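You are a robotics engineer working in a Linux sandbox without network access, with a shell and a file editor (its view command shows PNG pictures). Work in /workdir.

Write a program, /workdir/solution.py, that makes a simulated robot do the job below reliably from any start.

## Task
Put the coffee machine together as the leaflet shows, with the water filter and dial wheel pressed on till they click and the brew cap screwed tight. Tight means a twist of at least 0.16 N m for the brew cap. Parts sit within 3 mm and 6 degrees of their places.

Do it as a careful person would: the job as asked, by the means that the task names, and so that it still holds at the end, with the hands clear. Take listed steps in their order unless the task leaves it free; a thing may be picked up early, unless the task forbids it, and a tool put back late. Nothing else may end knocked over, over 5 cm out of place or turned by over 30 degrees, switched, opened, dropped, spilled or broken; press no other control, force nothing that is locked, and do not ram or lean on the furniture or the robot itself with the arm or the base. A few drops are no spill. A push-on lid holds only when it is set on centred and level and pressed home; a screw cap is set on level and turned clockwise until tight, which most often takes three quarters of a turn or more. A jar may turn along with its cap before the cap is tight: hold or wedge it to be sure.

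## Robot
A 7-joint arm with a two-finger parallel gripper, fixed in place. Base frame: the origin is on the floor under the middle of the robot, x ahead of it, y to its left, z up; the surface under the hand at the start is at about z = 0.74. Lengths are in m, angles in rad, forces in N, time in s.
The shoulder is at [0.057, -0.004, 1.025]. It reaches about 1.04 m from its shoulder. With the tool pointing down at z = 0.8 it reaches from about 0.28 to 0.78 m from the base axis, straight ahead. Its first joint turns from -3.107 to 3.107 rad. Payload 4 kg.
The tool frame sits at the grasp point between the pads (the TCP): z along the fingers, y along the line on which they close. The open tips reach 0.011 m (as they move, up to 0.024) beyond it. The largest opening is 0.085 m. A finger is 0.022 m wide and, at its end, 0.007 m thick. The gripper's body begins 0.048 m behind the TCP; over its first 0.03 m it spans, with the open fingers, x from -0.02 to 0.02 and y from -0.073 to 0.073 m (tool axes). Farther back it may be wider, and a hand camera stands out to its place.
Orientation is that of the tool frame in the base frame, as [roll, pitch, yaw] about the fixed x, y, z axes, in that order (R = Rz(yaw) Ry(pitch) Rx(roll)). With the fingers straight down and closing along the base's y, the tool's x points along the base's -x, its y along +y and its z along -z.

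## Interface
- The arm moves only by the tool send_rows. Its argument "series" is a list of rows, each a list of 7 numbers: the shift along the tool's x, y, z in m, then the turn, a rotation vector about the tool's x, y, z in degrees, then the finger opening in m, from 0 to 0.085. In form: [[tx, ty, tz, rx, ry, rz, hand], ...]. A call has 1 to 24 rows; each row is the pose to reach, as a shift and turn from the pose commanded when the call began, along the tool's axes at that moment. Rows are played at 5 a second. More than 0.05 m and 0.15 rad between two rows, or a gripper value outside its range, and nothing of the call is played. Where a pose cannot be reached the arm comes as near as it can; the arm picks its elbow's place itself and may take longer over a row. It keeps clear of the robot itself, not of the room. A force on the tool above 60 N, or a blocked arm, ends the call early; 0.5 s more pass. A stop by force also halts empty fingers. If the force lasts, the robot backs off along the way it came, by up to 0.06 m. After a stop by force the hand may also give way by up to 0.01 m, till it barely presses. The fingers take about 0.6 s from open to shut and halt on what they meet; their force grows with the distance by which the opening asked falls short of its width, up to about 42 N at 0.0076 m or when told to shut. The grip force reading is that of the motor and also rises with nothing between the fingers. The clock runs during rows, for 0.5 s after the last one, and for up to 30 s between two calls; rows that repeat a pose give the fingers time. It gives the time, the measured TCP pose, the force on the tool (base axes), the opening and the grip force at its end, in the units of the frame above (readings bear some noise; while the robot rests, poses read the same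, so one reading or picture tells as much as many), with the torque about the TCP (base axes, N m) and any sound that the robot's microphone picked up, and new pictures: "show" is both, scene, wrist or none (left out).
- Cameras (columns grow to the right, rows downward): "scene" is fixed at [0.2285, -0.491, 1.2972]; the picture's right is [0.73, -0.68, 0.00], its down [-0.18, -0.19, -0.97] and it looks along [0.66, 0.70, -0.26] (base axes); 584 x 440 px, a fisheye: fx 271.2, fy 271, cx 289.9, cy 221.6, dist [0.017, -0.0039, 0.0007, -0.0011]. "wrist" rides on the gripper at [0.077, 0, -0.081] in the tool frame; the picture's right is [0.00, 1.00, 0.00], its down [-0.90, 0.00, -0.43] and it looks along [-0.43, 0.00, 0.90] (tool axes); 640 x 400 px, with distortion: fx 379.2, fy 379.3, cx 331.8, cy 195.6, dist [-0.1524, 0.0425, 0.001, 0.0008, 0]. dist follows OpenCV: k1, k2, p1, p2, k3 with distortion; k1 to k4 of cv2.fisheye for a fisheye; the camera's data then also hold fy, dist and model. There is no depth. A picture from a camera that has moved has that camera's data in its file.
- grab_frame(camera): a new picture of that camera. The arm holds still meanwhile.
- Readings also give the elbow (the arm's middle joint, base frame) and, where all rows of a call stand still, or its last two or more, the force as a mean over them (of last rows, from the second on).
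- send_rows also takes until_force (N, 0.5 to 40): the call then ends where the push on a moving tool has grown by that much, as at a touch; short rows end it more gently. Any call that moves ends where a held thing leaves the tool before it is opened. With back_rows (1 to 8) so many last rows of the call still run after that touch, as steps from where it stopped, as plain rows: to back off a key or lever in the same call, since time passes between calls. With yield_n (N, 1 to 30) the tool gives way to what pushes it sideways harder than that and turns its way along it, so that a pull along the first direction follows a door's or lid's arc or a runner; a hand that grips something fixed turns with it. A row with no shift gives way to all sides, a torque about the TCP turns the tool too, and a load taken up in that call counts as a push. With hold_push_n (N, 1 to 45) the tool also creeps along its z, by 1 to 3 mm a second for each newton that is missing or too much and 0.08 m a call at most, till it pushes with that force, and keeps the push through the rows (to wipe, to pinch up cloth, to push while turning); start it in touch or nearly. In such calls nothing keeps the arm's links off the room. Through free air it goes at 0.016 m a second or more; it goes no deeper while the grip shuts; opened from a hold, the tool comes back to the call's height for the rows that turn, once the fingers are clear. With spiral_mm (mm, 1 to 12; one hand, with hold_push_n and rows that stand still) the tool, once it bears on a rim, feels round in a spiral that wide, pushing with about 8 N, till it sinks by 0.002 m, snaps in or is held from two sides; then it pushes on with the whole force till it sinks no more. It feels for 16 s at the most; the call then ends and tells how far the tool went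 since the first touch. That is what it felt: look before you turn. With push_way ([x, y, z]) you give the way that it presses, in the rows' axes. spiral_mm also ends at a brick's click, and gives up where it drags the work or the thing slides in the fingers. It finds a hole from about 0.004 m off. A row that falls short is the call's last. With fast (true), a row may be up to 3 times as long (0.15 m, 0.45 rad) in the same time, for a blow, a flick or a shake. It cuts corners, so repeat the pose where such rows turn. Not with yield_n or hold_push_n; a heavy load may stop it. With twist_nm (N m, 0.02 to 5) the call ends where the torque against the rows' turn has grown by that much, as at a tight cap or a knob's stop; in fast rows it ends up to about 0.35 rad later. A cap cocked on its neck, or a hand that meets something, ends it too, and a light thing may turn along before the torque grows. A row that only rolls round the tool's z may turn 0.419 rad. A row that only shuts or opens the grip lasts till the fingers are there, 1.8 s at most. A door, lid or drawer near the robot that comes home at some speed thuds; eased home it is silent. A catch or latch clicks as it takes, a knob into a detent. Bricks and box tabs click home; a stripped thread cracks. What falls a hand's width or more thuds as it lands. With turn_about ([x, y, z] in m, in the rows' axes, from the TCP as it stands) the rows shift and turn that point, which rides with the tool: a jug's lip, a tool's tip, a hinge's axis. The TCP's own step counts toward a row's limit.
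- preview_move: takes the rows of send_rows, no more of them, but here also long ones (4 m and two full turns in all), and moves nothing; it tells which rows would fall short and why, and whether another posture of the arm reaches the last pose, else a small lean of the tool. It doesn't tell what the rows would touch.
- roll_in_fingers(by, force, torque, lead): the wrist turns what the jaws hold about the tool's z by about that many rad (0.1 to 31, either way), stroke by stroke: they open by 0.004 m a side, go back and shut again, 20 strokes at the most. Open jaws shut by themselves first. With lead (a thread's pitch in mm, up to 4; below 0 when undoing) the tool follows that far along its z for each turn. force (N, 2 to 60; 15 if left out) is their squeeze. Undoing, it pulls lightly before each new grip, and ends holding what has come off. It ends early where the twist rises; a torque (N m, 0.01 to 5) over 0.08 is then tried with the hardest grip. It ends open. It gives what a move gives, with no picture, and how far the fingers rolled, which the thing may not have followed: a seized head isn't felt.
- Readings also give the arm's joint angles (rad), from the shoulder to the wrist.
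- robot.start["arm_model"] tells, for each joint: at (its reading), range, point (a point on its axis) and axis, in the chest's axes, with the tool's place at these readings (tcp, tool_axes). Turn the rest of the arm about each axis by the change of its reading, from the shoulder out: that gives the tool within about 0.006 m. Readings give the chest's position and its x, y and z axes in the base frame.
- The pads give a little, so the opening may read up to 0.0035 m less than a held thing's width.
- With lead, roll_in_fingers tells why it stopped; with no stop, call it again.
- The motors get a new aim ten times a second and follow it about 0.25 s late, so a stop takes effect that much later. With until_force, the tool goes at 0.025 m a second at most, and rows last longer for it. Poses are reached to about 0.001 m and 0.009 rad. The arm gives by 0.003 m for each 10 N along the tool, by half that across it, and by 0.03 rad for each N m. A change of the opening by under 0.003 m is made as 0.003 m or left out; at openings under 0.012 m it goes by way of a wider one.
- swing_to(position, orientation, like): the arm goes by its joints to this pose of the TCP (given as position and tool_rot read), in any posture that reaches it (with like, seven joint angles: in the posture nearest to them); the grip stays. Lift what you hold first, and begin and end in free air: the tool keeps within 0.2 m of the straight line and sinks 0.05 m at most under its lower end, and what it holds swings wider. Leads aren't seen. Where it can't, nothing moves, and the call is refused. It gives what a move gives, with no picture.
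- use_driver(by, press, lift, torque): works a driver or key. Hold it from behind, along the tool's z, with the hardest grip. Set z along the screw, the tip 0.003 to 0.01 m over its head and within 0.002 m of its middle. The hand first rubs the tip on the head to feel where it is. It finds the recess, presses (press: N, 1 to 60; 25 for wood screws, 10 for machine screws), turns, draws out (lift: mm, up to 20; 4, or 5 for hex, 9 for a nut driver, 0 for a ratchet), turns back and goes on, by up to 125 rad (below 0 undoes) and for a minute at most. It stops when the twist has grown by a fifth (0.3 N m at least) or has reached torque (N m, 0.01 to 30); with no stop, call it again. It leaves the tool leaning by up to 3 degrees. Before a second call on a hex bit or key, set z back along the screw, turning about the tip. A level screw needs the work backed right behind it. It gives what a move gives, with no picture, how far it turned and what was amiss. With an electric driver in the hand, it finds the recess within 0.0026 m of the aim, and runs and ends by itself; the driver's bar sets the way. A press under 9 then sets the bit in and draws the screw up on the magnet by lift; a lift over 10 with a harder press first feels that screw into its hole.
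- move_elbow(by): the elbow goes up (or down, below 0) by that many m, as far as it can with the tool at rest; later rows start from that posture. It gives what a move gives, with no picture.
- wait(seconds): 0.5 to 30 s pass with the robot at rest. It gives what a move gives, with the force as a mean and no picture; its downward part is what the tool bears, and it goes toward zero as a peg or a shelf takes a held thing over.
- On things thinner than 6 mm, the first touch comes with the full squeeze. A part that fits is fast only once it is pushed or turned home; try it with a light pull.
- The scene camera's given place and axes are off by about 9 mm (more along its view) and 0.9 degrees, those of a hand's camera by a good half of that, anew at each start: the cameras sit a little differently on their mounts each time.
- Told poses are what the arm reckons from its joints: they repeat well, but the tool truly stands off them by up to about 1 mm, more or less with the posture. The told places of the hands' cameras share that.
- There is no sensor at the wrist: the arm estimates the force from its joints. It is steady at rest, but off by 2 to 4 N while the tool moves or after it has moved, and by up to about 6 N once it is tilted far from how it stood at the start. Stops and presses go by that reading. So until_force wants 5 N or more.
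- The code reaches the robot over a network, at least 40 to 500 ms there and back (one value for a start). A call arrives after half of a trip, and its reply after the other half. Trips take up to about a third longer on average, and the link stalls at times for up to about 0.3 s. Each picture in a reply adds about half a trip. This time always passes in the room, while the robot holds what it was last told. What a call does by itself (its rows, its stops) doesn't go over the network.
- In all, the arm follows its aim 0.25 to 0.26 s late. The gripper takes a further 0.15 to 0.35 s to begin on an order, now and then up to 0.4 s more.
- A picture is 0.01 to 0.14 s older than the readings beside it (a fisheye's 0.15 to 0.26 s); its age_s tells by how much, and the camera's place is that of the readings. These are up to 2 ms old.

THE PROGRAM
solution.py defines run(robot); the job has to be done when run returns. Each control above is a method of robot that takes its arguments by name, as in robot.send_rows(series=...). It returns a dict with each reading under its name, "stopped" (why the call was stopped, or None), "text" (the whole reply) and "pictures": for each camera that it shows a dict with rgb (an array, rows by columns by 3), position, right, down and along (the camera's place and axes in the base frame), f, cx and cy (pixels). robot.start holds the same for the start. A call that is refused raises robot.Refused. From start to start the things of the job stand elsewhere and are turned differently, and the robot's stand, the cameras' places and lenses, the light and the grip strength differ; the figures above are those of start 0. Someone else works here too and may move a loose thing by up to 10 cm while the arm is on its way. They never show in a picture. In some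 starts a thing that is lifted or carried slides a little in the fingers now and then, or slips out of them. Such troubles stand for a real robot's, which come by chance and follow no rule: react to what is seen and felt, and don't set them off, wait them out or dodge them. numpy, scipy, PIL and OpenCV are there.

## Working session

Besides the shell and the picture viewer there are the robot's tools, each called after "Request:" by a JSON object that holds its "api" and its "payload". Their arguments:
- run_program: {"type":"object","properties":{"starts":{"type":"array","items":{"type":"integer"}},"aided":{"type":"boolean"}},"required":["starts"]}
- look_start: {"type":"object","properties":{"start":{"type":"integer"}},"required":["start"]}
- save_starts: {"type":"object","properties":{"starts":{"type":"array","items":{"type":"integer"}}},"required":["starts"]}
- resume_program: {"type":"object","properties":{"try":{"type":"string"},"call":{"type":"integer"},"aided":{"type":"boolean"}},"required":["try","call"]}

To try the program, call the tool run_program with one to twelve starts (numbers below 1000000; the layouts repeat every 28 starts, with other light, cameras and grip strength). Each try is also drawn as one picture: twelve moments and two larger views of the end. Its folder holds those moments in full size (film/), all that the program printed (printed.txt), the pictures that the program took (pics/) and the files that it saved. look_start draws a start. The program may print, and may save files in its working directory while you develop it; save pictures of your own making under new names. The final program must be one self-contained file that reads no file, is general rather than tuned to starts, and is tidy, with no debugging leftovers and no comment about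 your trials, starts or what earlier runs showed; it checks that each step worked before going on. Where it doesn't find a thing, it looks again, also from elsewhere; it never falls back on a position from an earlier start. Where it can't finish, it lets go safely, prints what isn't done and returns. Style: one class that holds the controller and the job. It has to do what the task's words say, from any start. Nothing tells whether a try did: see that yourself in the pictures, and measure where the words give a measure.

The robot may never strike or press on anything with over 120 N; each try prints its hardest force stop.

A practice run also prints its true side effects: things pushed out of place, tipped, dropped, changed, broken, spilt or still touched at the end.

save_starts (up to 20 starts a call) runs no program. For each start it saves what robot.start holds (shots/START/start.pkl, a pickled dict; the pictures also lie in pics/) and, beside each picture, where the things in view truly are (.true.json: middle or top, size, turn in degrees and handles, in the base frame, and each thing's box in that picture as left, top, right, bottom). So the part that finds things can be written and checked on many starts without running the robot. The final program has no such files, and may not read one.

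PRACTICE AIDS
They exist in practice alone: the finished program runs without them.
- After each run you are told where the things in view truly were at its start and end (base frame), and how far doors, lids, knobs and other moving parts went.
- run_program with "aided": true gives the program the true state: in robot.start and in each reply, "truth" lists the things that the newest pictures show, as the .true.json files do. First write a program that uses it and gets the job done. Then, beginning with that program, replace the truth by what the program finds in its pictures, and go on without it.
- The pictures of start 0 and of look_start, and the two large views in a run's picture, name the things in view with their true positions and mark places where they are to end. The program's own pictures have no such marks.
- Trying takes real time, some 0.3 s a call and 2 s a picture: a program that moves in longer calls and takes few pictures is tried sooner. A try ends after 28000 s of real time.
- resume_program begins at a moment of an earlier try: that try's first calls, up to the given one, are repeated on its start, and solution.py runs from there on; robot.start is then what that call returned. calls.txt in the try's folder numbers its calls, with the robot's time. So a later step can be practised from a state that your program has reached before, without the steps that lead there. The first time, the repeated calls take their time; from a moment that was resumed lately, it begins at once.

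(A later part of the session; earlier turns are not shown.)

```bash
cd /workdir && sed -n 1,260p src/50_job.py
```

```text
# ---------------------------------------------------------------- the job

SIGHT = 18 * DEG  # between the fingers and a line of sight that passes them freely
SWEEP = 18 * DEG  # between the pictures of a survey
ON_TABLE = np.array([1, 1, 0, 0, 0, 20.0])  # how a thing on the table may be off, for each metre of doubt
ANYHOW = np.array([1, 1, 1, 20, 20, 20.0])  # the same for a thing that may be raised or tilted
SLIDE = np.array([4 * MM, 0.7 * MM, 5 * DEG])  # how a load may move between the pads: down, across and tilting
TIGHT = 0.3  # N m, well over what the cap needs
GIVE = 0.0003  # of the arm along the tool, for each newton
FLOORS = (0, 0.016, 0.135)  # the table, the machine's base and its top
NO_FACES = np.zeros((0, 3, 3))


def no_cover(_):
    return NO_FACES


class Trouble(Exception):
    """A step did not work."""


class CoffeeMachineBuilder:
    def __init__(self, robot):
        self.robot = robot
        self.arm = arm_from(robot.start)
        self.held = None
        self.clicks = 0
        self.take(robot.start)
        self.opening = OPEN
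        told = inverse(self.tool) @ camera_pose(robot.start["pictures"]["wrist"])
        self.camera = Bag(told=told, mount=told, table=USUAL_TABLE)
        self.machine = None
        self.machine_doubtful = False
        self.ground = None
        self.places = {}
        self.seated = []
        self.fallen = set()
        self.failures = Counter()

    # ------------------------------------------------------------ moving

    def take(self, reply):
        """Note a reply's readings. Returns whether the call was stopped."""
        self.tool = frame(reply["position"], Rotation.from_euler("xyz", reply["tool_rot"]).as_matrix())
        self.joints, self.width = np.array(reply["joint angles"]), reply["width"]
        self.force, self.moment = np.array(reply["force"]), np.array(reply["moment"])
        self.clicks += any(sound in reply.get("heard", "") for sound in ("snap", "click"))
        if self.held and ("left the tool" in str(reply["stopped"]) or self.width < max(self.held.width - 6 * MM, 0.4 * self.held.width)):
            self.places[self.held.part.name] = self.tool @ self.held.pose
            self.fallen.add(self.held.part.name)
            self.held = None
            raise Trouble("it slipped out of the fingers")
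        return bool(reply["stopped"])

    def rows_to(self, poses):
        steps = inverse(self.tool) @ np.array(poses)
        return [[*step[:3, 3].tolist(), *(rotation_of(step) / DEG).tolist(), self.opening] for step in steps]

    def follow(self, poses, **guards):
        """Pass through the poses and come to rest. Returns whether the tool was stopped on the way."""
        poses = [*poses, poses[-1]]
        for first in range(0, len(poses), 24):
            if self.take(self.robot.send_rows(series=self.rows_to(poses[first:first + 24]), **guards)):
                return True
        return False

    def move(self, *goals, step=0.02, **guards):
        poses = [self.tool]
        for goal in goals:
            poses += line(poses[-1], goal, step)
        if self.follow(poses[1:], **guards):
            raise Trouble("the hand met something")

    def settle(self, goal):
        """Take out what the arm is off by after a move."""
        for _ in range(3):
            if norm((self.tool - goal)[:3, 3]) > 0.55 * MM or norm(rotation_of(inverse(goal) @ self.tool)) > 0.4 * DEG:
                self.move(goal, goal)

    def set_fingers(self, opening):
        self.opening = float(opening)
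        self.take(self.robot.send_rows(series=[[0, 0, 0, 0, 0, 0, self.opening]] * 3))

    def open_hand(self):
        """Open the fingers wide, as soon as there is room for that."""
        tools = [shifted(self.tool, UP * height) for height in np.arange(0, 0.15, 0.02)]
        tool = next((tool for tool in tools if self.clearance([tool], hand_points(OPEN)) > 4 * MM), tools[-1])
        if tool is not tools[0]:
            self.move(within_reach(self.arm, tool))
        if self.opening < OPEN:
            self.set_fingers(OPEN)

    def load_points(self):
        return apply(self.held.pose, self.held.part.shape.skin) if self.held else np.zeros((0, 3))

    def rise(self, pose, load):
        """Poses from this one up to where hand and load pass over everything."""
        tallest = max([0.145] + [apply(pose, shape.skin)[:, 2].max() - TABLE for shape, pose in self.things()])
        height = TABLE + tallest + 0.04 + norm(load, axis=1).max(initial=0.04) - pose[2, 3]
        heights = np.linspace(0, height, int(height / 0.03) + 2)[1:] if height > 0 else ()
        return [within_reach(self.arm, shifted(pose, UP * z)) for z in heights] or [pose]

    def low_road(self, goal, joints, points):
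        """Poses along the joints' own way to the goal, no higher than is needed to pass over what stands there."""
        tops = np.zeros_like(self.ground.hill)
        for shape, pose in self.things():
            for solid in shape.solids:
                corners = apply(pose @ solid.pose, solid.half * list(product((-1, 1), repeat=3))) - self.ground.cells[0, 0]
                hull = cv2.convexHull(np.int32(np.round(corners[:, :2] / 0.005)))
                tops = np.maximum(tops, cv2.fillConvexPoly(np.zeros_like(tops), hull, corners[:, 2].max()))
        tops = np.maximum(self.ground.hill, cv2.dilate(tops, cv2.getStructuringElement(cv2.MORPH_ELLIPSE, (11, 11))))
        count = int(np.abs(joints - self.joints) @ (20, 15, 5, 15, 3, 5, 3)) + 3
        poses = [self.tool, *(tool_at(self.arm, q) for q in np.linspace(self.joints, joints, count)[1:-1]), goal]
        needs = [(self.on_ground(tops, apply(pose, points)) - points @ pose[2, :3]).max() + TABLE + 0.025 for pose in poses]
        needs[0], needs[-1] = max(needs[0], self.tool[2, 3]), max(needs[-1], goal[2, 3])
        needs = np.max([needs, [needs[0], *needs[:-1]], [*needs[1:], needs[-1]]], 0)
        heights = np.minimum(np.maximum.accumulate(needs), np.maximum.accumulate(needs[::-1])[::-1])
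        return [within_reach(self.arm, shifted(pose, UP * (z - pose[2, 3]))) for pose, z in zip(poses, heights)] + [goal]

    def can_follow(self, poses):
        some = [poses[k] for k in np.unique(np.linspace(0, len(poses) - 1, 24).astype(int))]
        try:
            return "would fall short" not in self.robot.preview_move(series=self.rows_to(some))
        except self.robot.Refused:
            return False

    def go(self, goal, onward=()):
        """Travel to a pose in free air, in a posture from which the arm can follow the onward poses."""
        load = self.load_points()
        swivel = strain(self.arm, np.array([goal, *onward])).argmin()
        joints, points = postures(self.arm, goal)[swivel], np.concatenate([hand_points(round(self.width, 3)), load])
        if np.abs(joints - self.joints).max() < 0.6 and self.clearance(line(self.tool, goal), points) > 0.012:
            return self.move(goal)
        if self.held:
            road = self.low_road(goal, joints, points)
            if self.can_follow([*road, *onward]):
                return self.move(*road)
        way_up, way_down = self.rise(self.tool, load), self.rise(goal, load)[::-1]
        if way_up[-1] is not self.tool:
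            self.move(*way_up, step=0.035)
        start, end = self.joints, postures(self.arm, way_down[0])[swivel]
        pieces = int(abs(end[0] - start[0]) / 1.1) + 1
        for piece in range(1, pieces + 1):
            joints = start + (end - start) * piece / pieces
            self.swing(way_down[0] if piece == pieces else self.rise(tool_at(self.arm, joints), load)[-1], joints)
        if way_down[0] is not goal:
            self.move(*way_down[1:], goal, step=0.035)

    def swing(self, goal, joints):
        try:
            reply = self.robot.swing_to(position=goal[:3, 3].tolist(), like=np.clip(joints, *self.arm.limits.T).tolist(),
                                        orientation=Rotation.from_matrix(goal[:3, :3]).as_euler("xyz").tolist())
        except self.robot.Refused:
            via = [tool_at(self.arm, q) for q in np.linspace(self.joints, joints, 6)[1:-1]]
            return self.move(*via, goal, step=0.035)
        if self.take(reply):
            raise Trouble("the hand met something")

    # ------------------------------------------------------------ what stands where

    def things(self, but=None):
        """Shape and pose of all that is known and not in the hand."""
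        poses = {**self.places, **{part.name: self.machine @ part.seat for part in self.seated}}
        known = [(part.shape, poses[part.name]) for part in PARTS
                 if part.name in poses and part is not but and not (self.held and part is self.held.part)]
        return known + ([(MACHINE, self.machine)] if self.machine is not None else [])

    def clearance(self, tools, points, but=None):
        """How near the points on the tool come to anything, at any of these poses."""
        points = np.concatenate([apply(tool, points) for tool in tools])
        gap = points[:, 2].min() - TABLE
        for shape, pose in self.things(but):
            for solid in shape.solids:
                near = points[norm(points - (pose @ solid.pose)[:3, 3], axis=1) < norm(solid.half) + 0.03]
                gap = distance(solid, pose, near).min(initial=gap)
        return gap

    def cover(self, but=None, machine=True):
        """A function that gives the faces which may hide something in a view."""
        faces = [apply(pose, shape.faces) for shape, pose in self.things(but) if machine or shape is not MACHINE]
        faces = np.concatenate([NO_FACES, *faces])
        if self.held and self.held.part is not but:
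            load = apply(inverse(self.camera.mount) @ self.held.pose, self.held.part.shape.faces)
            return lambda view: np.concatenate([apply(view.from_base, faces), load])
        return lambda view: apply(view.from_base, faces)

    def map_table(self, views):
        """Mark where the table is bare or bears known things. Far-off rest is taken for a steep hill."""
        cells = table_cells(self.arm.shoulder + (0.3, 0, 0), 1.0, 0.005)
        bare = sum(sample((likeness(view.colour, "table") - 0.4) * view.free, warp(view, cells)) for view in views) > 0.1
        bare |= distance(MACHINE.solids[0], self.machine, cells.reshape(-1, 3)).reshape(bare.shape) < 0.02
        bare = cv2.morphologyEx(np.uint8(bare), cv2.MORPH_OPEN, np.ones((4, 4)))
        table = cv2.morphologyEx(bare, cv2.MORPH_CLOSE, cv2.getStructuringElement(cv2.MORPH_ELLIPSE, (29, 29)))
        inside, outside = (0.005 * cv2.distanceTransform(mask, cv2.DIST_L2, 5) for mask in (table, 1 - table))
        far = norm((cells - self.arm.shoulder)[..., :2], axis=2) > 0.6
        self.ground = Bag(cells=cells, inside=inside, hill=np.minimum(1.6 * outside, 0.28) * far)

    def on_ground(self, layer, points):
        return sample(layer, (points[:, :2] - self.ground.cells[0, 0, :2]) / 0.005)

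    # ------------------------------------------------------------ seeing

    def picture(self):
        return view_from(self.robot.grab_frame(camera="wrist")["pictures"]["wrist"], self.width, self.camera)

    def bearing(self, point):
        return np.arctan2(*(point - self.arm.shoulder)[1::-1])

    def look(self, target, heading, slant, span, either_side=False):
        """A picture of the target from that far off, with the camera slanted toward the heading."""
        aim = self.camera.mount[:3, 3] + span * np.array([-np.sin(SIGHT), 0, np.cos(SIGHT)])
        points, options = np.concatenate([hand_points(OPEN), self.load_points()]), []
        for side, turn, less in product((0, 180)[:1 + either_side], (0, 25, -25, 50, -50), (0, 10, 25, 45)):
            tool = pointing_down(heading + (side + turn) * DEG, slant - SIGHT - less * DEG)
            wanted = shifted(tool, target - tool[:3, :3] @ aim)
            tool = within_reach(self.arm, wanted)
            cost = abs(turn) / 60 + less / (12 if either_side else 25) + (25 if either_side else 8) * norm(tool - wanted) / span
            options.append((cost + min(strain(self.arm, tool[None]).min(), 30) / 3, tool))
        least, best = np.inf, None
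        for cost, tool in sorted(options, key=lambda option: option[0]):
            for _ in range(20):
                if cost < least and (self.clearance([tool], points) < 0.03 or self.intrusion([tool]) > 0):
                    cost, tool = cost + 0.3, within_reach(self.arm, shifted(tool, UP * 0.015))
            if either_side and cost < least:
                eye = apply(tool, self.camera.mount[:3, 3])
                cost += 3 * (self.clearance([np.eye(4)], np.linspace(eye, target + 0.06 * unit(eye - target), 25)) < 0.01)
            if cost < least:
                least, best = cost, tool
        self.go(best)
        return self.picture()

    def intrusion(self, tools):
        """How deep the hand reaches into the hills."""
        if self.ground is None:
            return 0
        points = np.concatenate([apply(tool, hand_points(OPEN)[::3]) for tool in tools])
        return max(0, (self.on_ground(self.ground.hill, points) + TABLE - points[:, 2]).max())

    def overhead(self, bearing, radius):
        target = (*(self.arm.shoulder[:2] + radius * np.array([np.cos(bearing), np.sin(bearing)])), TABLE)
        return self.look(np.array(target), bearing + np.pi / 2, 0, 0.47)

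    def find_machine(self):
        """Look to ever wider sides for the red body, and take pictures from all round it."""
        first = self.bearing(self.tool[:3, 3])
        for side in (0, -1, 1, -2, 2, -3, 3):
            view = self.overhead(first + side * 1.5 * SWEEP, 0.55)
            cells = table_cells(view.tool[:2, 3], 0.4, 0.005) + UP * 0.135
            red = sample(likeness(view.colour, "red") * view.free, warp(view, cells)) > 0.6
            red = cv2.erode(np.uint8(red), np.ones((7, 7))) > 0
            if red.sum() < 10:
                continue
            target = np.median(cells[red], 0) - UP * 0.135
            bearing = self.bearing(target)
            views = [self.look(target, bearing + heading, 0, 0.47) for heading in (np.pi / 2, np.pi / 4)]
            for pose in candidates(relief(views, target, 0.32, 0.004), MACHINE, np.eye(4), 1):
                self.machine = pose
                views += [self.look(pose[:3, 3] + UP * 0.05, bearing + heading * DEG, slant * DEG, 0.36)
                          for heading, slant in ((140, 35), (80, 8), (15, 30), (-35, 5), (-85, 35), (-140, 10))]
                if self.calibrate(views):
```

```bash
cd /workdir && sed -n 261,500p src/50_job.py
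```

```text
                    return
        raise Trouble("the machine was not found")

    def calibrate(self, views):
        """Fit the machine's place and the camera's mount together; the finger pads then pin down the mount's shift."""
        camera = self.camera
        camera.table = np.median([view.table for view in views], 0)
        whole = [view_from(view.picture, None, camera) for view in views]
        pivot, slack, reaches = camera.mount[:3, 3], (4, 4, 7, 11, 11, 11), (12, 8, 6, 4, 3)
        for _ in range(3):
            machine, mount = self.machine, camera.mount
            x = fit(MACHINE_HULL, views, lambda view, x: inverse(view.tool @ nudged(mount, x[6:], pivot)) @ nudged(machine, x, machine[:3, 3]),
                    np.array([*reaches[0] * 0.4 * ON_TABLE, *slack]) * MM, no_cover, reaches)
            self.machine, mount = nudged(machine, x, machine[:3, 3]), nudged(mount, x[6:], pivot)
            camera.mount = shifted(mount, fit(PADS, whole, lambda _, x: inverse(shifted(mount, x)), np.full(3, 1.5 * MM), no_cover))
            pivot, slack, reaches = PADS.points.mean(0), (0, 0, 0, 6, 6, 6), (4, 3, 2, 2)
            views = [view_from(view.picture, view.opening, camera) for view in views]
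        return judge(MACHINE, views, lambda view: view.from_base @ self.machine, no_cover).score > 0.3

    def refit(self, shape, pose, views, spread, cover):
        """The pose that suits the views best near this one, and how well it does."""
        pivot = apply(pose, shape.points.mean(0))
        x = fit(shape, views, lambda view, x: view.from_base @ nudged(pose, x, pivot), spread, cover)
        pose = nudged(pose, x, pivot)
        return Bag(pose=pose, **vars(judge(shape, views, lambda view: view.from_base @ pose, cover)))

    def refit_loose(self, part, pose, views, spread):
        """The same for a loose part, trying both ways round where its ends differ."""
        middle = apply(pose, part.middle)
        views = [view for view in views if norm(apply(view.from_base, middle)[:2]) < apply(view.from_base, middle)[2]]
        ends = (0, np.pi) if part.turns == 1 or flips_of(pose) == 1 else (0,)
        poses = [nudged(pose, np.array([0, 0, 0, 0, 0, end]), middle) for end in ends]
        return max((self.refit(part.shape, pose, views, spread, self.cover(part)) for pose in poses), key=lambda found: found.score)

    def detect(self, parts, views, centre, half, floors=(0,)):
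        """Search a square for these parts, lying at one of these heights over the table, and note those that are found."""
        ground, found = relief(views, centre, half), []
        for part in parts:
            self.places.pop(part.name, None)
        for part, floor in product(parts, floors):
            for rest in part.rests:
                if rest.usual or len(parts) == 1:
                    for pose in candidates(ground, part.shape, shifted(rest.pose, UP * floor), 8):
                        if self.is_vacant(part, pose):
                            best = self.refit_loose(part, pose, views, 3 * MM * ON_TABLE)
                            found.append((best.score * (1 if rest.usual or part.name in self.fallen else 0.8), part, best.pose))
        for score, part, pose in sorted(found, key=lambda entry: -entry[0]):
            if score > 0.3 and part.name not in self.places and self.is_vacant(part, pose):
                self.places[part.name] = pose

    def is_vacant(self, part, pose):
        """Whether the part could lie there: on the table or the machine, and not within another thing."""
        skin, middle = apply(pose, part.shape.skin), apply(pose, part.middle)
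        foot = np.array([[*middle[:2], skin[:, 2].min()]])
        gaps = [distance(solid, self.machine, foot)[0] for solid in MACHINE.solids] + [foot[0, 2] - TABLE]
        return min(gaps) < 3 * MM and self.on_ground(self.ground.inside, foot)[0] > 0.004 and all(
            distance(solid, other, skin).min() > -min(4 * MM, solid.wall / 3 or 1)
            for shape, other in self.things(part) for solid in shape.solids)

    def survey(self, parts, radius=0.55):
        """Sweep the table to both sides of the machine and find these parts."""
        middle = self.bearing(self.machine[:3, 3])
        views = [self.overhead(middle + side * SWEEP, radius) for side in np.arange(-3.5, 4)]
        if self.ground is None:
            self.map_table(views)
        self.detect(parts, views, self.arm.shoulder + 0.4 * apply(spin(middle), np.eye(3)[0]), 0.72)

    def search_near(self, part, place):
        """Look for a part from three sides around the place where it was last known."""
        target, bearing = np.array([*place[:2], TABLE]), self.bearing(place)
        self.places.pop(part.name, None)
        views = [self.look(target, bearing + heading * DEG, 8 * DEG, 0.42) for heading in (80, 0, -80)]
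        self.detect([part], views, target, 0.3, FLOORS if part.name in self.fallen else (0,))

    def inspect(self, part):
        """Measure a part that has been found, from its side and from above. Returns whether it is there."""
        pose = self.places[part.name]
        target, bearing = apply(pose, part.middle), self.bearing(pose[:3, 3])
        side = np.arctan2(pose[1, 0], pose[0, 0]) if part.turns and not flips_of(pose) % 2 else bearing + np.pi / 2
        views = [self.look(target, side, 45 * DEG, 0.28, either_side=True)]
        side = (np.arctan2(self.tool[1, 0], self.tool[0, 0]) - bearing + np.pi) % (2 * np.pi) - np.pi
        views.append(self.look(target, bearing + side / 2, 0, 0.3))
        if part.name in self.fallen:
            views.append(self.look(target, bearing + side - np.sign(side) * np.pi / 2, 35 * DEG, 0.28, either_side=True))
            self.detect([part], views, target, 0.12, FLOORS)
        found = self.refit_loose(part, self.places.pop(part.name, pose), views, 4 * MM * ON_TABLE)
        if part.name in self.fallen:
            leaning = self.refit(part.shape, found.pose, views, 4 * MM * ANYHOW, self.cover(part))
            found = leaning if leaning.edge > found.edge + 0.08 else found
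        if found.edge > 0.3 and found.score > 0.2:
            self.places[part.name] = found.pose
        return part.name in self.places

    def locate(self, part):
        """Measure a loose part afresh, searching ever wider if it is not where it was."""
        last = self.places.get(part.name)
        if last is not None:
            if part.name not in self.fallen and self.inspect(part):
                return
            self.search_near(part, last[:3, 3])
        for radius in (0.62, 0.46, 0.55, None):
            if part.name in self.places and self.inspect(part):
                return
            if radius:
                self.survey([part], radius)
        raise Trouble("it was not found")

    def see_load(self, view, pose, spread):
        """The held part's pose in the fingers as this picture has it near the given one, and how well its edges fit."""
        shape, to_camera, faces = self.held.part.shape, inverse(self.camera.mount), self.cover(self.held.part)(view)
        down, pads = unit(-view.tool[2, :3] * (1, 0, 1)), UP * (fingertip(self.width) - 8 * MM)

        def slid(x):
            return nudged(pose, np.array([*(x[0] * down + x[1] * np.cross((0, 1, 0), down)), 0, x[2], 0]), pads)
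        seen = slid(fit(shape, [view], lambda _, x: to_camera @ slid(x), spread, lambda _: faces))
        return Bag(pose=seen, edge=judge(shape, [view], lambda _: to_camera @ seen, lambda _: faces).edge)

    def has_slid(self, view):
        """Note how the held part sits in the fingers now. Returns whether that is far from how it was taken."""
        held = self.held
        still, moved = (self.see_load(view, held.seen, share * SLIDE) for share in (0.08, 1))
        if moved.edge > still.edge + 0.08:
            held.pose, held.seen = moved.pose @ inverse(held.seen) @ held.pose, moved.pose
        change, pads = held.pose @ inverse(held.taken), UP * (fingertip(self.width) - 8 * MM)
        return norm(apply(change, pads) - pads) > 2.4 * MM or norm(rotation_of(change)) > 2.5 * DEG

    def see_machine(self, view):
        """How the machine stands off its known place in this picture, which takes in the arm's own error there."""
        for doubt in (2 * MM, 7 * MM):
            spread = np.array([doubt, doubt, 0.7 * MM, 0.002, 0.002, 4 * doubt])
            found = self.refit(MACHINE, self.machine, [view], spread, self.cover(machine=False))
            if found.edge > 0.35:
                break
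        if found.edge < 0.2:
            self.machine_doubtful = True
            raise Trouble("the machine is not where it was")
        offset = found.pose @ inverse(self.machine)
        if norm(apply(offset, apply(self.machine, MACHINE.skin)) - apply(self.machine, MACHINE.skin), axis=1).max() > 4 * MM:
            self.machine_doubtful = True
        return offset

    def remeasure_machine(self):
        """Find the machine anew near its last place, with all that is seated on it."""
        target, bearing = self.machine[:3, 3], self.bearing(self.machine[:3, 3])
        views = [self.look(target, bearing + heading * DEG, 12 * DEG, 0.47) for heading in (80, 0, -80)]
        poses = [self.machine, *candidates(relief(views, target, 0.32, 0.004), MACHINE, np.eye(4), 2)]
        fits = [self.refit(MACHINE, pose, views, 4 * MM * ON_TABLE, self.cover(machine=False)) for pose in poses]
        self.machine, self.machine_doubtful = max(fits, key=lambda found: found.edge).pose, False

    # ------------------------------------------------------------ planning

    def backed(self, tool, by=0.05):
        return tool @ frame(-UP * by)

    def site(self, part, grasps, poses, way, wide=False):
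        """A function that rates a grasp for handling the part at the best of these poses, and lower bounds for it."""
        tools = np.array(poses)[None] @ np.array([grasp.pose for grasp in grasps])[:, None]
        tilt = np.arccos(np.clip(-tools[..., 2, 2], -1, 1))
        ends = shifted(tools[tilt < 62 * DEG], way[-1])
        paths = np.stack([shifted(ends, offset - way[-1]) for offset in way] + [self.backed(ends, 0.025), self.backed(ends)], 1)
        bounds = np.full(tilt.shape, np.inf)
        bounds[tilt < 62 * DEG] = strain(self.arm, paths).min(-1) if len(ends) else 0
        bounds += 1.2 * (tilt / (45 * DEG)) ** 2

        def rate(index):
            grasp, best = grasps[index], Bag(cost=np.inf)
            load = apply(inverse(grasp.pose), part.shape.skin)
            for k in np.argsort(bounds[index]):
                if bounds[index, k] >= best.cost:
                    break
                path = [shifted(tools[index, k], offset) for offset in way]
                parting = [path[-1], self.backed(path[-1], 0.025), self.backed(path[-1])]
                opening = grasp.wide if wide else min(OPEN, grasp.width + 0.007)
                gap = min(self.clearance(path, hand_points(grasp.width), part), self.clearance(parting, hand_points(opening), part))
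                if gap > 0.8 * MM:
                    above = self.clearance(self.rise(path[0], load), np.concatenate([hand_points(grasp.width)[::4], load]), part)
                    cost = bounds[index, k] + 2.5 * np.exp(-gap / 0.004) + 3 * np.exp(-above / 0.004) + 60 * self.intrusion(path)
                    if above > 0 and cost < best.cost:
                        best = Bag(cost=cost, pose=poses[k], way=way)
            return best
        return Bag(rate=cache(rate), bounds=bounds.min(1))

    def free_spot(self, part):
        """A bare place on the table within easy reach."""
        cells = self.ground.cells[::3, ::3].reshape(-1, 3)
        room = self.ground.inside[::3, ::3].ravel()
        for shape, pose in self.things(part):
            for solid in shape.solids:
                room = np.minimum(room, distance(solid, pose, cells + UP * 0.01))
        out = norm((cells - self.arm.shoulder)[:, :2], axis=1)
        away = norm(cells - self.places[part.name][:3, 3], axis=1)
        return cells[np.argmax(np.minimum(room, 0.11) - 0.5 * np.maximum(np.abs(out - 0.5) - 0.08, 0) - 0.04 * away)]

    def stage(self, part, grasps, rest, spot):
        """A site on the table. A part that is laid down there has its top turned no farther from the arm than its foot."""
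        poses = [frame(spot) @ spin(angle * DEG) @ rest.pose @ twin
                 for angle in range(0, 360, 20) for twin in (part.twins[::3] if rest.flips == 1 else part.twins[:1])]
        poses = [pose for pose in poses if pose[:2, 2] @ unit((spot - self.arm.shoulder)[:2]) < 0.2]
        return self.site(part, grasps, poses, np.array(down(0.02, 0)), wide=True)

    def plan(self, part, shifts=((0, 0, 0),)):
        """The best grasp, with where to take the part: to its seat, or else to a better start on the table.

        A part that is too cramped for a true grasp is taken a little off its middle, and moved to the open.
        """
        pose = self.places[part.name]
        poses = [shifted(pose @ twin, shift) for shift in shifts for twin in part.twins]
        source = self.site(part, part.grasps, poses, np.array(down(0.03, 0)), wide=True)
        seat = self.site(part, part.grasps, self.machine @ part.seat @ part.twins, part.way @ self.machine[:3, :3].T)
        seat.bounds[[len(shifts) > 1 or part.finish == "screw" and grasp.pose[2, 2] > -np.cos(6 * DEG) for grasp in part.grasps]] = np.inf
        costs = [grasp.cost + 0.4 * self.failures[id(grasp)] for grasp in part.grasps]
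        flips, spot = flips_of(pose), self.free_spot(part)
        targets = [(0, seat)] + [((2 if flips else 4) + 3 * rest.flips + 5 * (0 < flips == rest.flips), self.stage(part, part.grasps, rest, spot))
                                 for rest in part.rests if rest.flips <= flips]
        options = [(extra + cost + target.bounds[index], index, target) for extra, target in targets for index, cost in enumerate(costs)]
        best = Bag(cost=np.inf)
        for bound, index, target in sorted(options, key=lambda option: option[0] + source.bounds[option[1]]):
            if bound + source.bounds[index] >= best.cost:
                break
            if bound + source.rate(index).cost < best.cost:
                cost = bound - target.bounds[index] + source.rate(index).cost + target.rate(index).cost
                if cost < best.cost:
                    best = Bag(cost=cost, grasp=part.grasps[index], source=source.rate(index), target=target.rate(index), direct=target is seat)
        if best.cost == np.inf and len(shifts) == 1:
            return self.plan(part, outline(0, 6 * MM)[::4])
        if best.cost == np.inf:
            raise Trouble("no grasp is free")
        return best
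```

```bash
cd /workdir && cat src/60_handle.py; cat wrap.py; cat sm.py; cat ed.py
```

```text
    # ------------------------------------------------------------ handling

    def pick(self, part, plan):
        grasp, pose, tool = plan.grasp, self.places[part.name], plan.source.pose @ plan.grasp.pose
        self.set_fingers(grasp.wide)
        self.go(self.backed(tool), [tool])
        found = self.refit(part.shape, pose, [self.picture()], 1.2 * MM * ON_TABLE, self.cover(part))
        if found.edge < 0.3 or found.score < 0.15:
            raise Trouble("it is no longer where it was")
        self.places[part.name], tool = found.pose, found.pose @ inverse(pose) @ tool
        self.move(self.backed(tool, 0.04))
        self.move(tool, step=0.005, until_force=9)
        self.settle(tool)
        tool = self.tool
        self.set_fingers(0)
        if not max(grasp.width - 5 * MM, 0.2 * grasp.width) < self.width < grasp.width + 3 * MM:
            self.let_go(grasp.wide)
            raise Trouble("the fingers missed it")
        pose = inverse(grasp.pose)
        pose[[0, 2], 3] = (inverse(tool) @ found.pose)[[0, 2], 3]
        self.held = Bag(part=part, width=self.width, pose=pose, taken=pose)
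        self.held.seen = self.see_load(self.picture(), pose, SLIDE * (0.3, 1, 0.2)).pose
        self.fallen.discard(part.name)
        self.move(shifted(tool, UP * 0.03), step=0.01)

    def let_go(self, opening=None):
        """Open the fingers and draw them back."""
        if self.held:
            self.places[self.held.part.name] = self.tool @ self.held.pose
        self.held = None
        self.set_fingers(opening or min(OPEN, self.width + 0.009))
        self.move(self.backed(self.tool), step=0.01)

    def tools_for(self, pose, way):
        """Where the tool has to be for its load to pass along this way to the pose."""
        return [shifted(pose, offset) @ inverse(self.held.pose) for offset in way]

    def advance(self, goal, way, force):
        """Push on toward the goal and a little beyond. Returns how far short of it the tool ends."""
        self.follow(line(self.tool, shifted(goal, way * MM), 0.002), until_force=force)
        return (goal - self.tool)[:3, 3] @ way

    def press(self, way, force, **more):
        """Bear along this way with that force for a moment, then take the strain out of the arm."""
        self.follow([self.tool] * 7, hold_push_n=force, push_way=(way @ self.tool[:3, :3]).tolist(), **more)
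        self.follow([shifted(self.tool, -way * GIVE * (force - 3))])

    def set_aside(self, target):
        """Stand the load on the table."""
        part, tools = self.held.part, self.tools_for(target.pose, target.way)
        self.go(tools[0], tools[1:])
        self.has_slid(self.picture())
        tools = self.tools_for(target.pose, target.way)
        self.settle(tools[0])
        self.advance(shifted(tools[-1], -UP * 3 * MM), -UP, 6)
        self.let_go()
        self.places[part.name] = target.pose

    def put_down(self):
        """Set the load on the table in the way that the hand manages best."""
        part = self.held.part
        grasp = Bag(pose=inverse(self.held.pose), width=round(self.width, 3), wide=min(OPEN, round(self.width + 0.01, 3)))
        spot = self.free_spot(part)
        targets = [(self.stage(part, [grasp], rest, spot).rate(0), rest.flips) for rest in part.rests]
        target = min(targets, key=lambda pair: pair[0].cost + 3 * pair[1])[0]
        if target.cost == np.inf:
            raise Trouble("there is no room to put it down")
        self.set_aside(target)

    def enter(self, part, tools, way):
        """Lead the load into its seat, feeling for the opening if need be. Returns whether it went in."""
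        allowed = {"click": 4, "screw": 10, "push": 10}.get(part.finish, 2.2) * MM
        if self.follow(line(self.tool, tools[1], 0.005) + (line(tools[1], tools[2], 0.005) if len(tools) > 3 else []), until_force=9):
            return False
        self.settle(tools[-2])
        if self.advance(tools[-1], way, 10) > allowed:
            self.press(way, 9, spiral_mm=4)
        return -3 * MM < (tools[-1] - self.tool)[:3, 3] @ way < allowed and not self.has_slid(self.picture())

    def insert(self, part, target):
        """Bring the held part to its seat and do there what the part needs."""
        way, tools = unit(target.way[-1] - target.way[-2]), self.tools_for(target.pose, target.way)
        self.go(tools[0], tools[1:])
        for _ in range(2):
            view = self.picture()
            if self.has_slid(view):
                raise Trouble("it has slid in the fingers")
            seat = self.see_machine(view) @ target.pose
            tools = self.tools_for(seat, target.way)
            if self.enter(part, tools, way):
                break
            inside = (self.tool - tools[-2])[:3, 3] @ way
            self.move(*([shifted(self.tool, -way * inside)] if inside > 0 else []), tools[1], tools[0], step=0.005)
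        else:
            raise Trouble("it would not go in")
        if part.finish == "screw":
            self.screw()
        clicked = part.finish == "click" and self.click_home(26)
        self.let_go()
        if part.finish == "push":
            self.push_home(part, seat, way)
        elif part.finish == "click" and not clicked:
            self.press_top(part, seat)

    def click_home(self, most):
        """Press ever harder until it clicks."""
        before = self.clicks
        for force in range(18, most + 1, 4):
            self.press(-UP, force)
            if self.clicks > before:
                return True
        return False

    def press_top(self, part, seat):
        """Press a part home with shut fingers on its top."""
        tool = frame(rotation=self.tool[:3, :3])
        touch = shifted(tool, seat[:3, 3] + UP * 2 * part.middle[2] - tool[:3, 2] * fingertip(0))
        self.move(shifted(touch, UP * 0.03))
        self.set_fingers(0)
        self.move(shifted(touch, UP * 0.014))
        self.advance(touch, -UP, 8)
        clicked = self.click_home(38)
        self.move(shifted(touch, UP * 0.04))
        if not clicked:
            raise Trouble("it did not click")

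    def push_home(self, part, seat, way):
        """Push the bin the rest of its way with shut fingers on its handle, until it stops at its seat's depth."""
        tool = frame(rotation=self.tool[:3, :3])
        tip = tool[:3, 2] * fingertip(0)
        touch = shifted(tool, apply(seat, np.array([0, -43.6, 31]) * MM) - tip - way * 0.011 * abs(tool[2, 2]))
        ready = shifted(touch, -way * 0.052)
        self.move(self.backed(ready))
        self.set_fingers(0)
        self.move(ready)
        self.follow(line(self.tool, shifted(touch, -way * 0.006), 0.004), until_force=12)
        for force in (8, 10, 12):
            stopped = self.follow(line(self.tool, shifted(touch, way * 0.005), 0.001), until_force=force)
            short = (touch - self.tool)[:3, 3] @ way
            if short < 1.5 * MM:
                break
        self.places[part.name] = shifted(seat, -way * max(short, 0))
        back = shifted(self.tool, -way * 0.015)
        self.move(back, self.backed(back), step=0.01)
        if not stopped:
            self.fallen.add(part.name)
        if not stopped or short > 1.5 * MM:
            raise Trouble("it did not slide home")

    def screw(self):
        """Turn the cap on until even a fresh grip no longer moves it with TIGHT."""
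        self.places[self.held.part.name] = self.tool @ self.held.pose
        self.held = None
        for _ in range(4):
            reply = self.robot.roll_in_fingers(by=14, force=18, torque=TIGHT, lead=4)
            self.take(reply)
            self.opening = self.width
            if "twist" in str(reply["stopped"]) and abs(reply["fingers rolled"]) < 0.3:
                return
        self.let_go()
        raise Trouble("it did not come tight")

    def check(self, part):
        """Whether the part is seen at its seat, from above or else also from the side. If not, note where it is."""
        self.open_hand()
        seat, views = self.machine @ part.seat, []
        middle, front = apply(seat, part.middle), np.arctan2(-seat[1, 1], -seat[0, 1])
        for heading in (None, front, front + np.pi / 2):
            views.append(self.picture() if heading is None else self.look(middle, heading, 50 * DEG, 0.27, either_side=True))
            views[-1].from_base = views[-1].from_base @ self.see_machine(views[-1])
            found = self.refit(part.shape, seat, views, 2.5 * MM * ANYHOW, self.cover(part))
            off = inverse(seat) @ found.pose
            turn = norm(rotation_of(off)[:3 if part.turns else 2])
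            shift = norm(apply(off, part.middle) - part.middle)
            if found.edge > 0.3 and shift < (1.4 + 0.4 * len(views)) * MM and turn < (1.5 + len(views)) * DEG:
                return True
        self.places[part.name] = found.pose
        if found.edge < 0.3:
            self.fallen.add(part.name)
        return False

    def fit_part(self, part):
        """Take a part to its seat. After any trouble, get the hand free and begin with that part again."""
        for _ in range(12):
            plan = None
            try:
                if self.machine_doubtful:
                    self.remeasure_machine()
                if self.held:
                    self.put_down()
                self.open_hand()
                self.locate(part)
                plan = self.plan(part)
                self.pick(part, plan)
                if not plan.direct:
                    self.set_aside(plan.target)
                    continue
                self.insert(part, plan.target)
                if part.finish != "push" and not self.check(part):
                    raise Trouble("it is not at its seat")
                self.seated.append(part)
                return True
            except (Trouble, self.robot.Refused) as trouble:
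                print(f"{part.name}: {trouble}")
                if plan:
                    self.failures[id(plan.grasp)] += 1
        return False

    def stand_clear(self):
        """Set down whatever is in the hand and lift the hand away."""
        for step in (lambda: self.held and self.put_down(), self.open_hand, lambda: self.move(*self.rise(self.tool, self.load_points()))):
            try:
                step()
            except (Trouble, self.robot.Refused) as trouble:
                print(f"While clearing away: {trouble}")

    def build(self):
        try:
            self.find_machine()
            self.survey(PARTS)
            for part in PARTS:
                if not self.fit_part(part):
                    break
        except (Trouble, self.robot.Refused) as trouble:
            print(trouble)
        self.stand_clear()
        missing = [part.name for part in PARTS[len(self.seated):]]
        print(f"Not done: {', '.join(missing)}." if missing else "The coffee machine is put together.")


def run(robot):
    CoffeeMachineBuilder(robot).build()
"""development wrapper: logs, truth errors, state for resume"""
import sys, pickle, time, traceback, os
import numpy as np
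import sol
from sol import *
P={p.name:p for p in PARTS}
LOG=open('log.txt','w'); REP=open('replies.txt','w')
def f(v,k=1e3,d=1): return '['+' '.join('%.*f'%(d,x*k) for x in np.ravel(v))+']'
def pf(M): return f(M[:3,3])+f(rotation_of(M),1/DEG)
class Proxy:
    def __init__(s,robot,n=0):
        s.robot=robot; s.start=robot.start; s.Refused=robot.Refused; s.n=n; s.truth={}; s.fresh=set(); s.t=0; s.pics=[]; s.last=robot.start; s.note(robot.start)
    def note(s,r):
        if r.get('truth'):
            s.fresh={t['name'] for t in r['truth']}
            for t in r['truth']: s.truth[t['name']]=t
        s.t=r.get('t',s.t)
    def __getattr__(s,name):
        def call(**kw):
            s.n+=1
            short={k:(v if k!='series' else '%d rows last %s'%(len(v),np.round(v[-1],4).tolist())) for k,v in kw.items()}
            try: r=getattr(s.robot,name)(**kw)
            except s.Refused as e:
                log('REFUSED',name,str(e)[:200],{k:np.round(v,3).tolist() for k,v in kw.items() if k!='series'}); raise
            s.note(r); s.last=r
            REP.write('#%d %s %s\n%s\n'%(s.n,name,short,r['text'] if name!='grab_frame' else '')); REP.flush()
            extra=[k for k in r if k not in ('stopped','text','t','position','tool_rot','force','mean force','moment','width','grasp_force','joint angles','elbow','truth','pictures','chest position','chest axes','taken','stopped in row') and not k.startswith('joints allow') and not k.startswith('stopped in')]
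            if name!='preview_move' and (r.get('stopped') or extra): log('  >',name,'stopped=%s'%str(r.get('stopped'))[:60],{k:r[k] for k in extra},'F',r.get('force'),'at',r.get('position'))
            return r
        return call
RB=None
def log(*a):
    LOG.write('%4d %5.0f '%(RB.n,RB.t)+' '.join(str(x) for x in a)+'\n'); LOG.flush()
def tpose(t):
    return frame((*t['centre'][:2],TABLE))@spin(t['yaw']*DEG)
class Dev(CoffeeMachineBuilder):
    def terr(s,part,pose):
        t=RB.truth.get(part.name)
        if not t or part.name not in RB.fresh: return '-'
        yaw=np.arctan2(pose[1,0],pose[0,0])/DEG-t['yaw']
        return 'err'+f(apply(pose,part.middle)-t['centre'])+(' yaw%.1f'%((yaw+180/part.turns)%(360/part.turns)-180/part.turns) if part.turns else '')+' tilt%s'%t['tilt']
    def inmachine(s,part):
        t=RB.truth.get(part.name); m=RB.truth.get('coffee machine')
        if not t or part.name not in RB.fresh: return '-'
        return 'TRUE c'+f(apply(inverse(tpose(m)),np.array(t['centre'])),d=0)+' exp'+f(apply(part.seat,part.middle),d=0)+' ft'+f(np.array(t['foot_top_z'])-TABLE,d=0)+' yaw%.0f tilt%s'%((t['yaw']-m['yaw']+180)%360-180,t['tilt'])
    def save(s,tag):
        d={k:v for k,v in vars(s).items() if k not in('robot','seated','held','failures')}
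        d['seated']=[p.name for p in s.seated]; d['held']=s.held and Bag(**{**vars(s.held),'part':s.held.part.name})
        pickle.dump(d,open('state%d.pkl'%RB.n,'wb')); log('== STATE',tag)
    def picture(s):
        v=super().picture()
        RB.pics.append(dict(n=RB.n,pic=v.picture,width=s.width,truth=RB.last.get('truth'),machine=s.machine,places=dict(s.places),seated=[p.name for p in s.seated],
             held=s.held and (s.held.part.name,s.held.pose.copy()),who=sys._getframe(1).f_code.co_name,camera=Bag(**vars(s.camera))))
        if KEEP: pickle.dump(RB.pics[-1],open('view%d.pkl'%RB.n,'wb'))
        RB.pics.clear()
        return v
    def find_machine(s):
        super().find_machine(); t=RB.truth.get('coffee machine')
        log('machine',pf(s.machine),'err',t and pf(inverse(tpose(t))@s.machine),'mount',pf(inverse(s.camera.told)@s.camera.mount))
    def survey(s,parts,*a,**k):
        super().survey(parts,*a,**k); log('survey',a,k,'missing',[p.name for p in parts if p.name not in s.places])
    def locate(s,part,*a,**k):
        r=super().locate(part,*a,**k); log('located',part.name,f(s.places[part.name][:3,3],d=0),s.terr(part,s.places[part.name]),s._insp); return r
    def plan(s,part,*a,**k):
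        t0=time.process_time(); pl=super().plan(part,*a,**k); g=pl.grasp; z=g.pose[:3,2]
        log('plan w%.0f lean%.0f at%s g%.1f s%.1f t%.1f%s %.0fs'%(g.width*1e3,np.degrees(np.arctan2(-g.pose[2,0],-z[2])),f(apply(g.pose,UP*fingertip(g.width)),d=0),g.cost,pl.source.cost,pl.target.cost,'' if pl.direct else ' STAGE',time.process_time()-t0))
        return pl
    def pick(s,part,plan):
        super().pick(part,plan); log('picked width %.1f force %s'%(s.width*1e3,RB.last.get('grasp_force')))
    def see_load(s,*a):
        r=super().see_load(*a); s._loads=[*getattr(s,'_loads',[])[-1:],r]; return r
    def has_slid(s,view):
        before=s.held.seen; r=super().has_slid(view); p=s.held.part; a,b=s._loads; d=b.pose@inverse(before)
        log('  load','SLID' if r else 'same',f((apply(b.pose,p.middle)-apply(before,p.middle))[[0,2]]),'t%.1f e%.2f>%.2f'%(rotation_of(d)[1]/DEG,a.edge,b.edge),s.terr(p,s.tool@s.held.pose)); return r
    def refit(s,*a):
        s._fit=super().refit(*a); return s._fit
    def see_machine(s,view):
        m=super().see_machine(view); log('  machine seen',pf(inverse(s.machine)@m@s.machine),'e%.2f n%d'%(s._fit.edge,s._fit.count),'DOUBT' if s.machine_doubtful else ''); return m
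    def remeasure_machine(s):
        old=s.machine; super().remeasure_machine(); log('REMEASURED',pf(inverse(old)@s.machine))
    def inspect(s,part):
        r=super().inspect(part); s._insp='e%.2f c%.2f'%(s._fit.edge,s._fit.colour)
        if not r: log('  inspect failed',part.name,s._insp)
        return r
    def search_near(s,part,place):
        super().search_near(part,place); log('  SEARCH near',f(place,d=0),part.name in s.places and pf(s.places[part.name]),RB.truth.get(part.name,{}).get('centre'),RB.truth.get(part.name,{}).get('tilt'))
    def can_follow(s,poses):
        r=super().can_follow(poses)
        if not r: log('  NOROAD',RB.last.get('text','')[:150])
        return r
    def advance(s,goal,way,force,*a,**k):
        r=super().advance(goal,way,force,*a,**k); log('  advance short %.1f'%(r*1e3),'off',f((s.tool-goal)[:3,3]),'F',f(s.force,1)); return r
    def press(s,way,force,**k):
        a=s.tool; r=super().press(way,force,**k); log('  press',force,k,'moved',f((s.tool-a)[:3,3]),'F',f(s.force,1),'clicks',s.clicks); return r
    def let_go(s,*a,**k):
        if s.held and s.machine is not None: log('  letgo at',pf(inverse(s.machine@s.held.part.seat)@s.tool@s.held.pose)[:40],'F',f(s.force,1))
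        return super().let_go(*a,**k)
    def check(s,part,*a,**k):
        n=RB.n; r=super().check(part,*a,**k); g=s._fit; off=inverse(s.machine@part.seat)@g.pose
        log('  check',part.name,f(apply(off,part.middle)-part.middle),f(rotation_of(off),1/DEG),'e%.2f c%.2f n%d calls%d'%(g.edge,g.colour,g.count,RB.n-n),r,s.inmachine(part)); return r
    def push_home(s,part,seat,way):
        super().push_home(part,seat,way); log('  check bin True',f((s.places[part.name]-seat)[:3,3]),s.inmachine(part))
    def fit_part(s,part,*a,**k):
        s.save(part.name); return super().fit_part(part,*a,**k)
KEEP=True
_init=Trouble.__init__
def _tinit(self,*a): _init(self,*a); log('!! TROUBLE',*a,'in',sys._getframe(1).f_code.co_name,'<',sys._getframe(2).f_code.co_name,'<',sys._getframe(3).f_code.co_name)
Trouble.__init__=_tinit
def begin(robot,cls=None,state=None):
    global RB
    cls=cls or Dev
    if state is None:
        RB=Proxy(robot); return cls(RB)
    RB=Proxy(robot,int(state.split('state')[-1][:-4])); B=cls.__new__(cls); d=pickle.load(open(state,'rb')); vars(B).update(d); B.robot=RB
    B.failures=Counter(); B.seated=[P[n] for n in B.seated]
    if B.held: B.held.part=P[B.held.part]
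    return B
import sys,glob,re
run=sys.argv[1]; pat=sys.argv[2] if len(sys.argv)>2 and sys.argv[2] else r"TROUBLE|missing \['|left the|thud|crack|False|spiral"
w=int(sys.argv[3]) if len(sys.argv)>3 else 130; n=int(sys.argv[4]) if len(sys.argv)>4 else 14
for d in sorted(glob.glob(f'runs/{run}*')):
    L=open(d+'/log.txt').read().splitlines()
    print('---',d[5:],L[-1][:11],'seated',sum(bool(re.search('check.*True',l)) for l in L))
    for l in [l for l in L if re.search(pat,l)][:n]: print(re.sub(' +',' ',l)[:w])
class F:
    def __init__(s,name): s.p='/workdir/src/'+name if name[0].isdigit() else name; s.s=open(s.p).read()
    def rep(s,a,b):
        assert s.s.count(a)==1,(s.s.count(a),a); s.s=s.s.replace(a,b); return s
    def swap(s,a,b,new):
        i=s.s.index(a); j=s.s.index(b,i); s.s=s.s[:i]+new+s.s[j:]; return s
    def __enter__(s): return s
    def __exit__(s,e,*a):
        if not e: open(s.p,'w').write(s.s)
```

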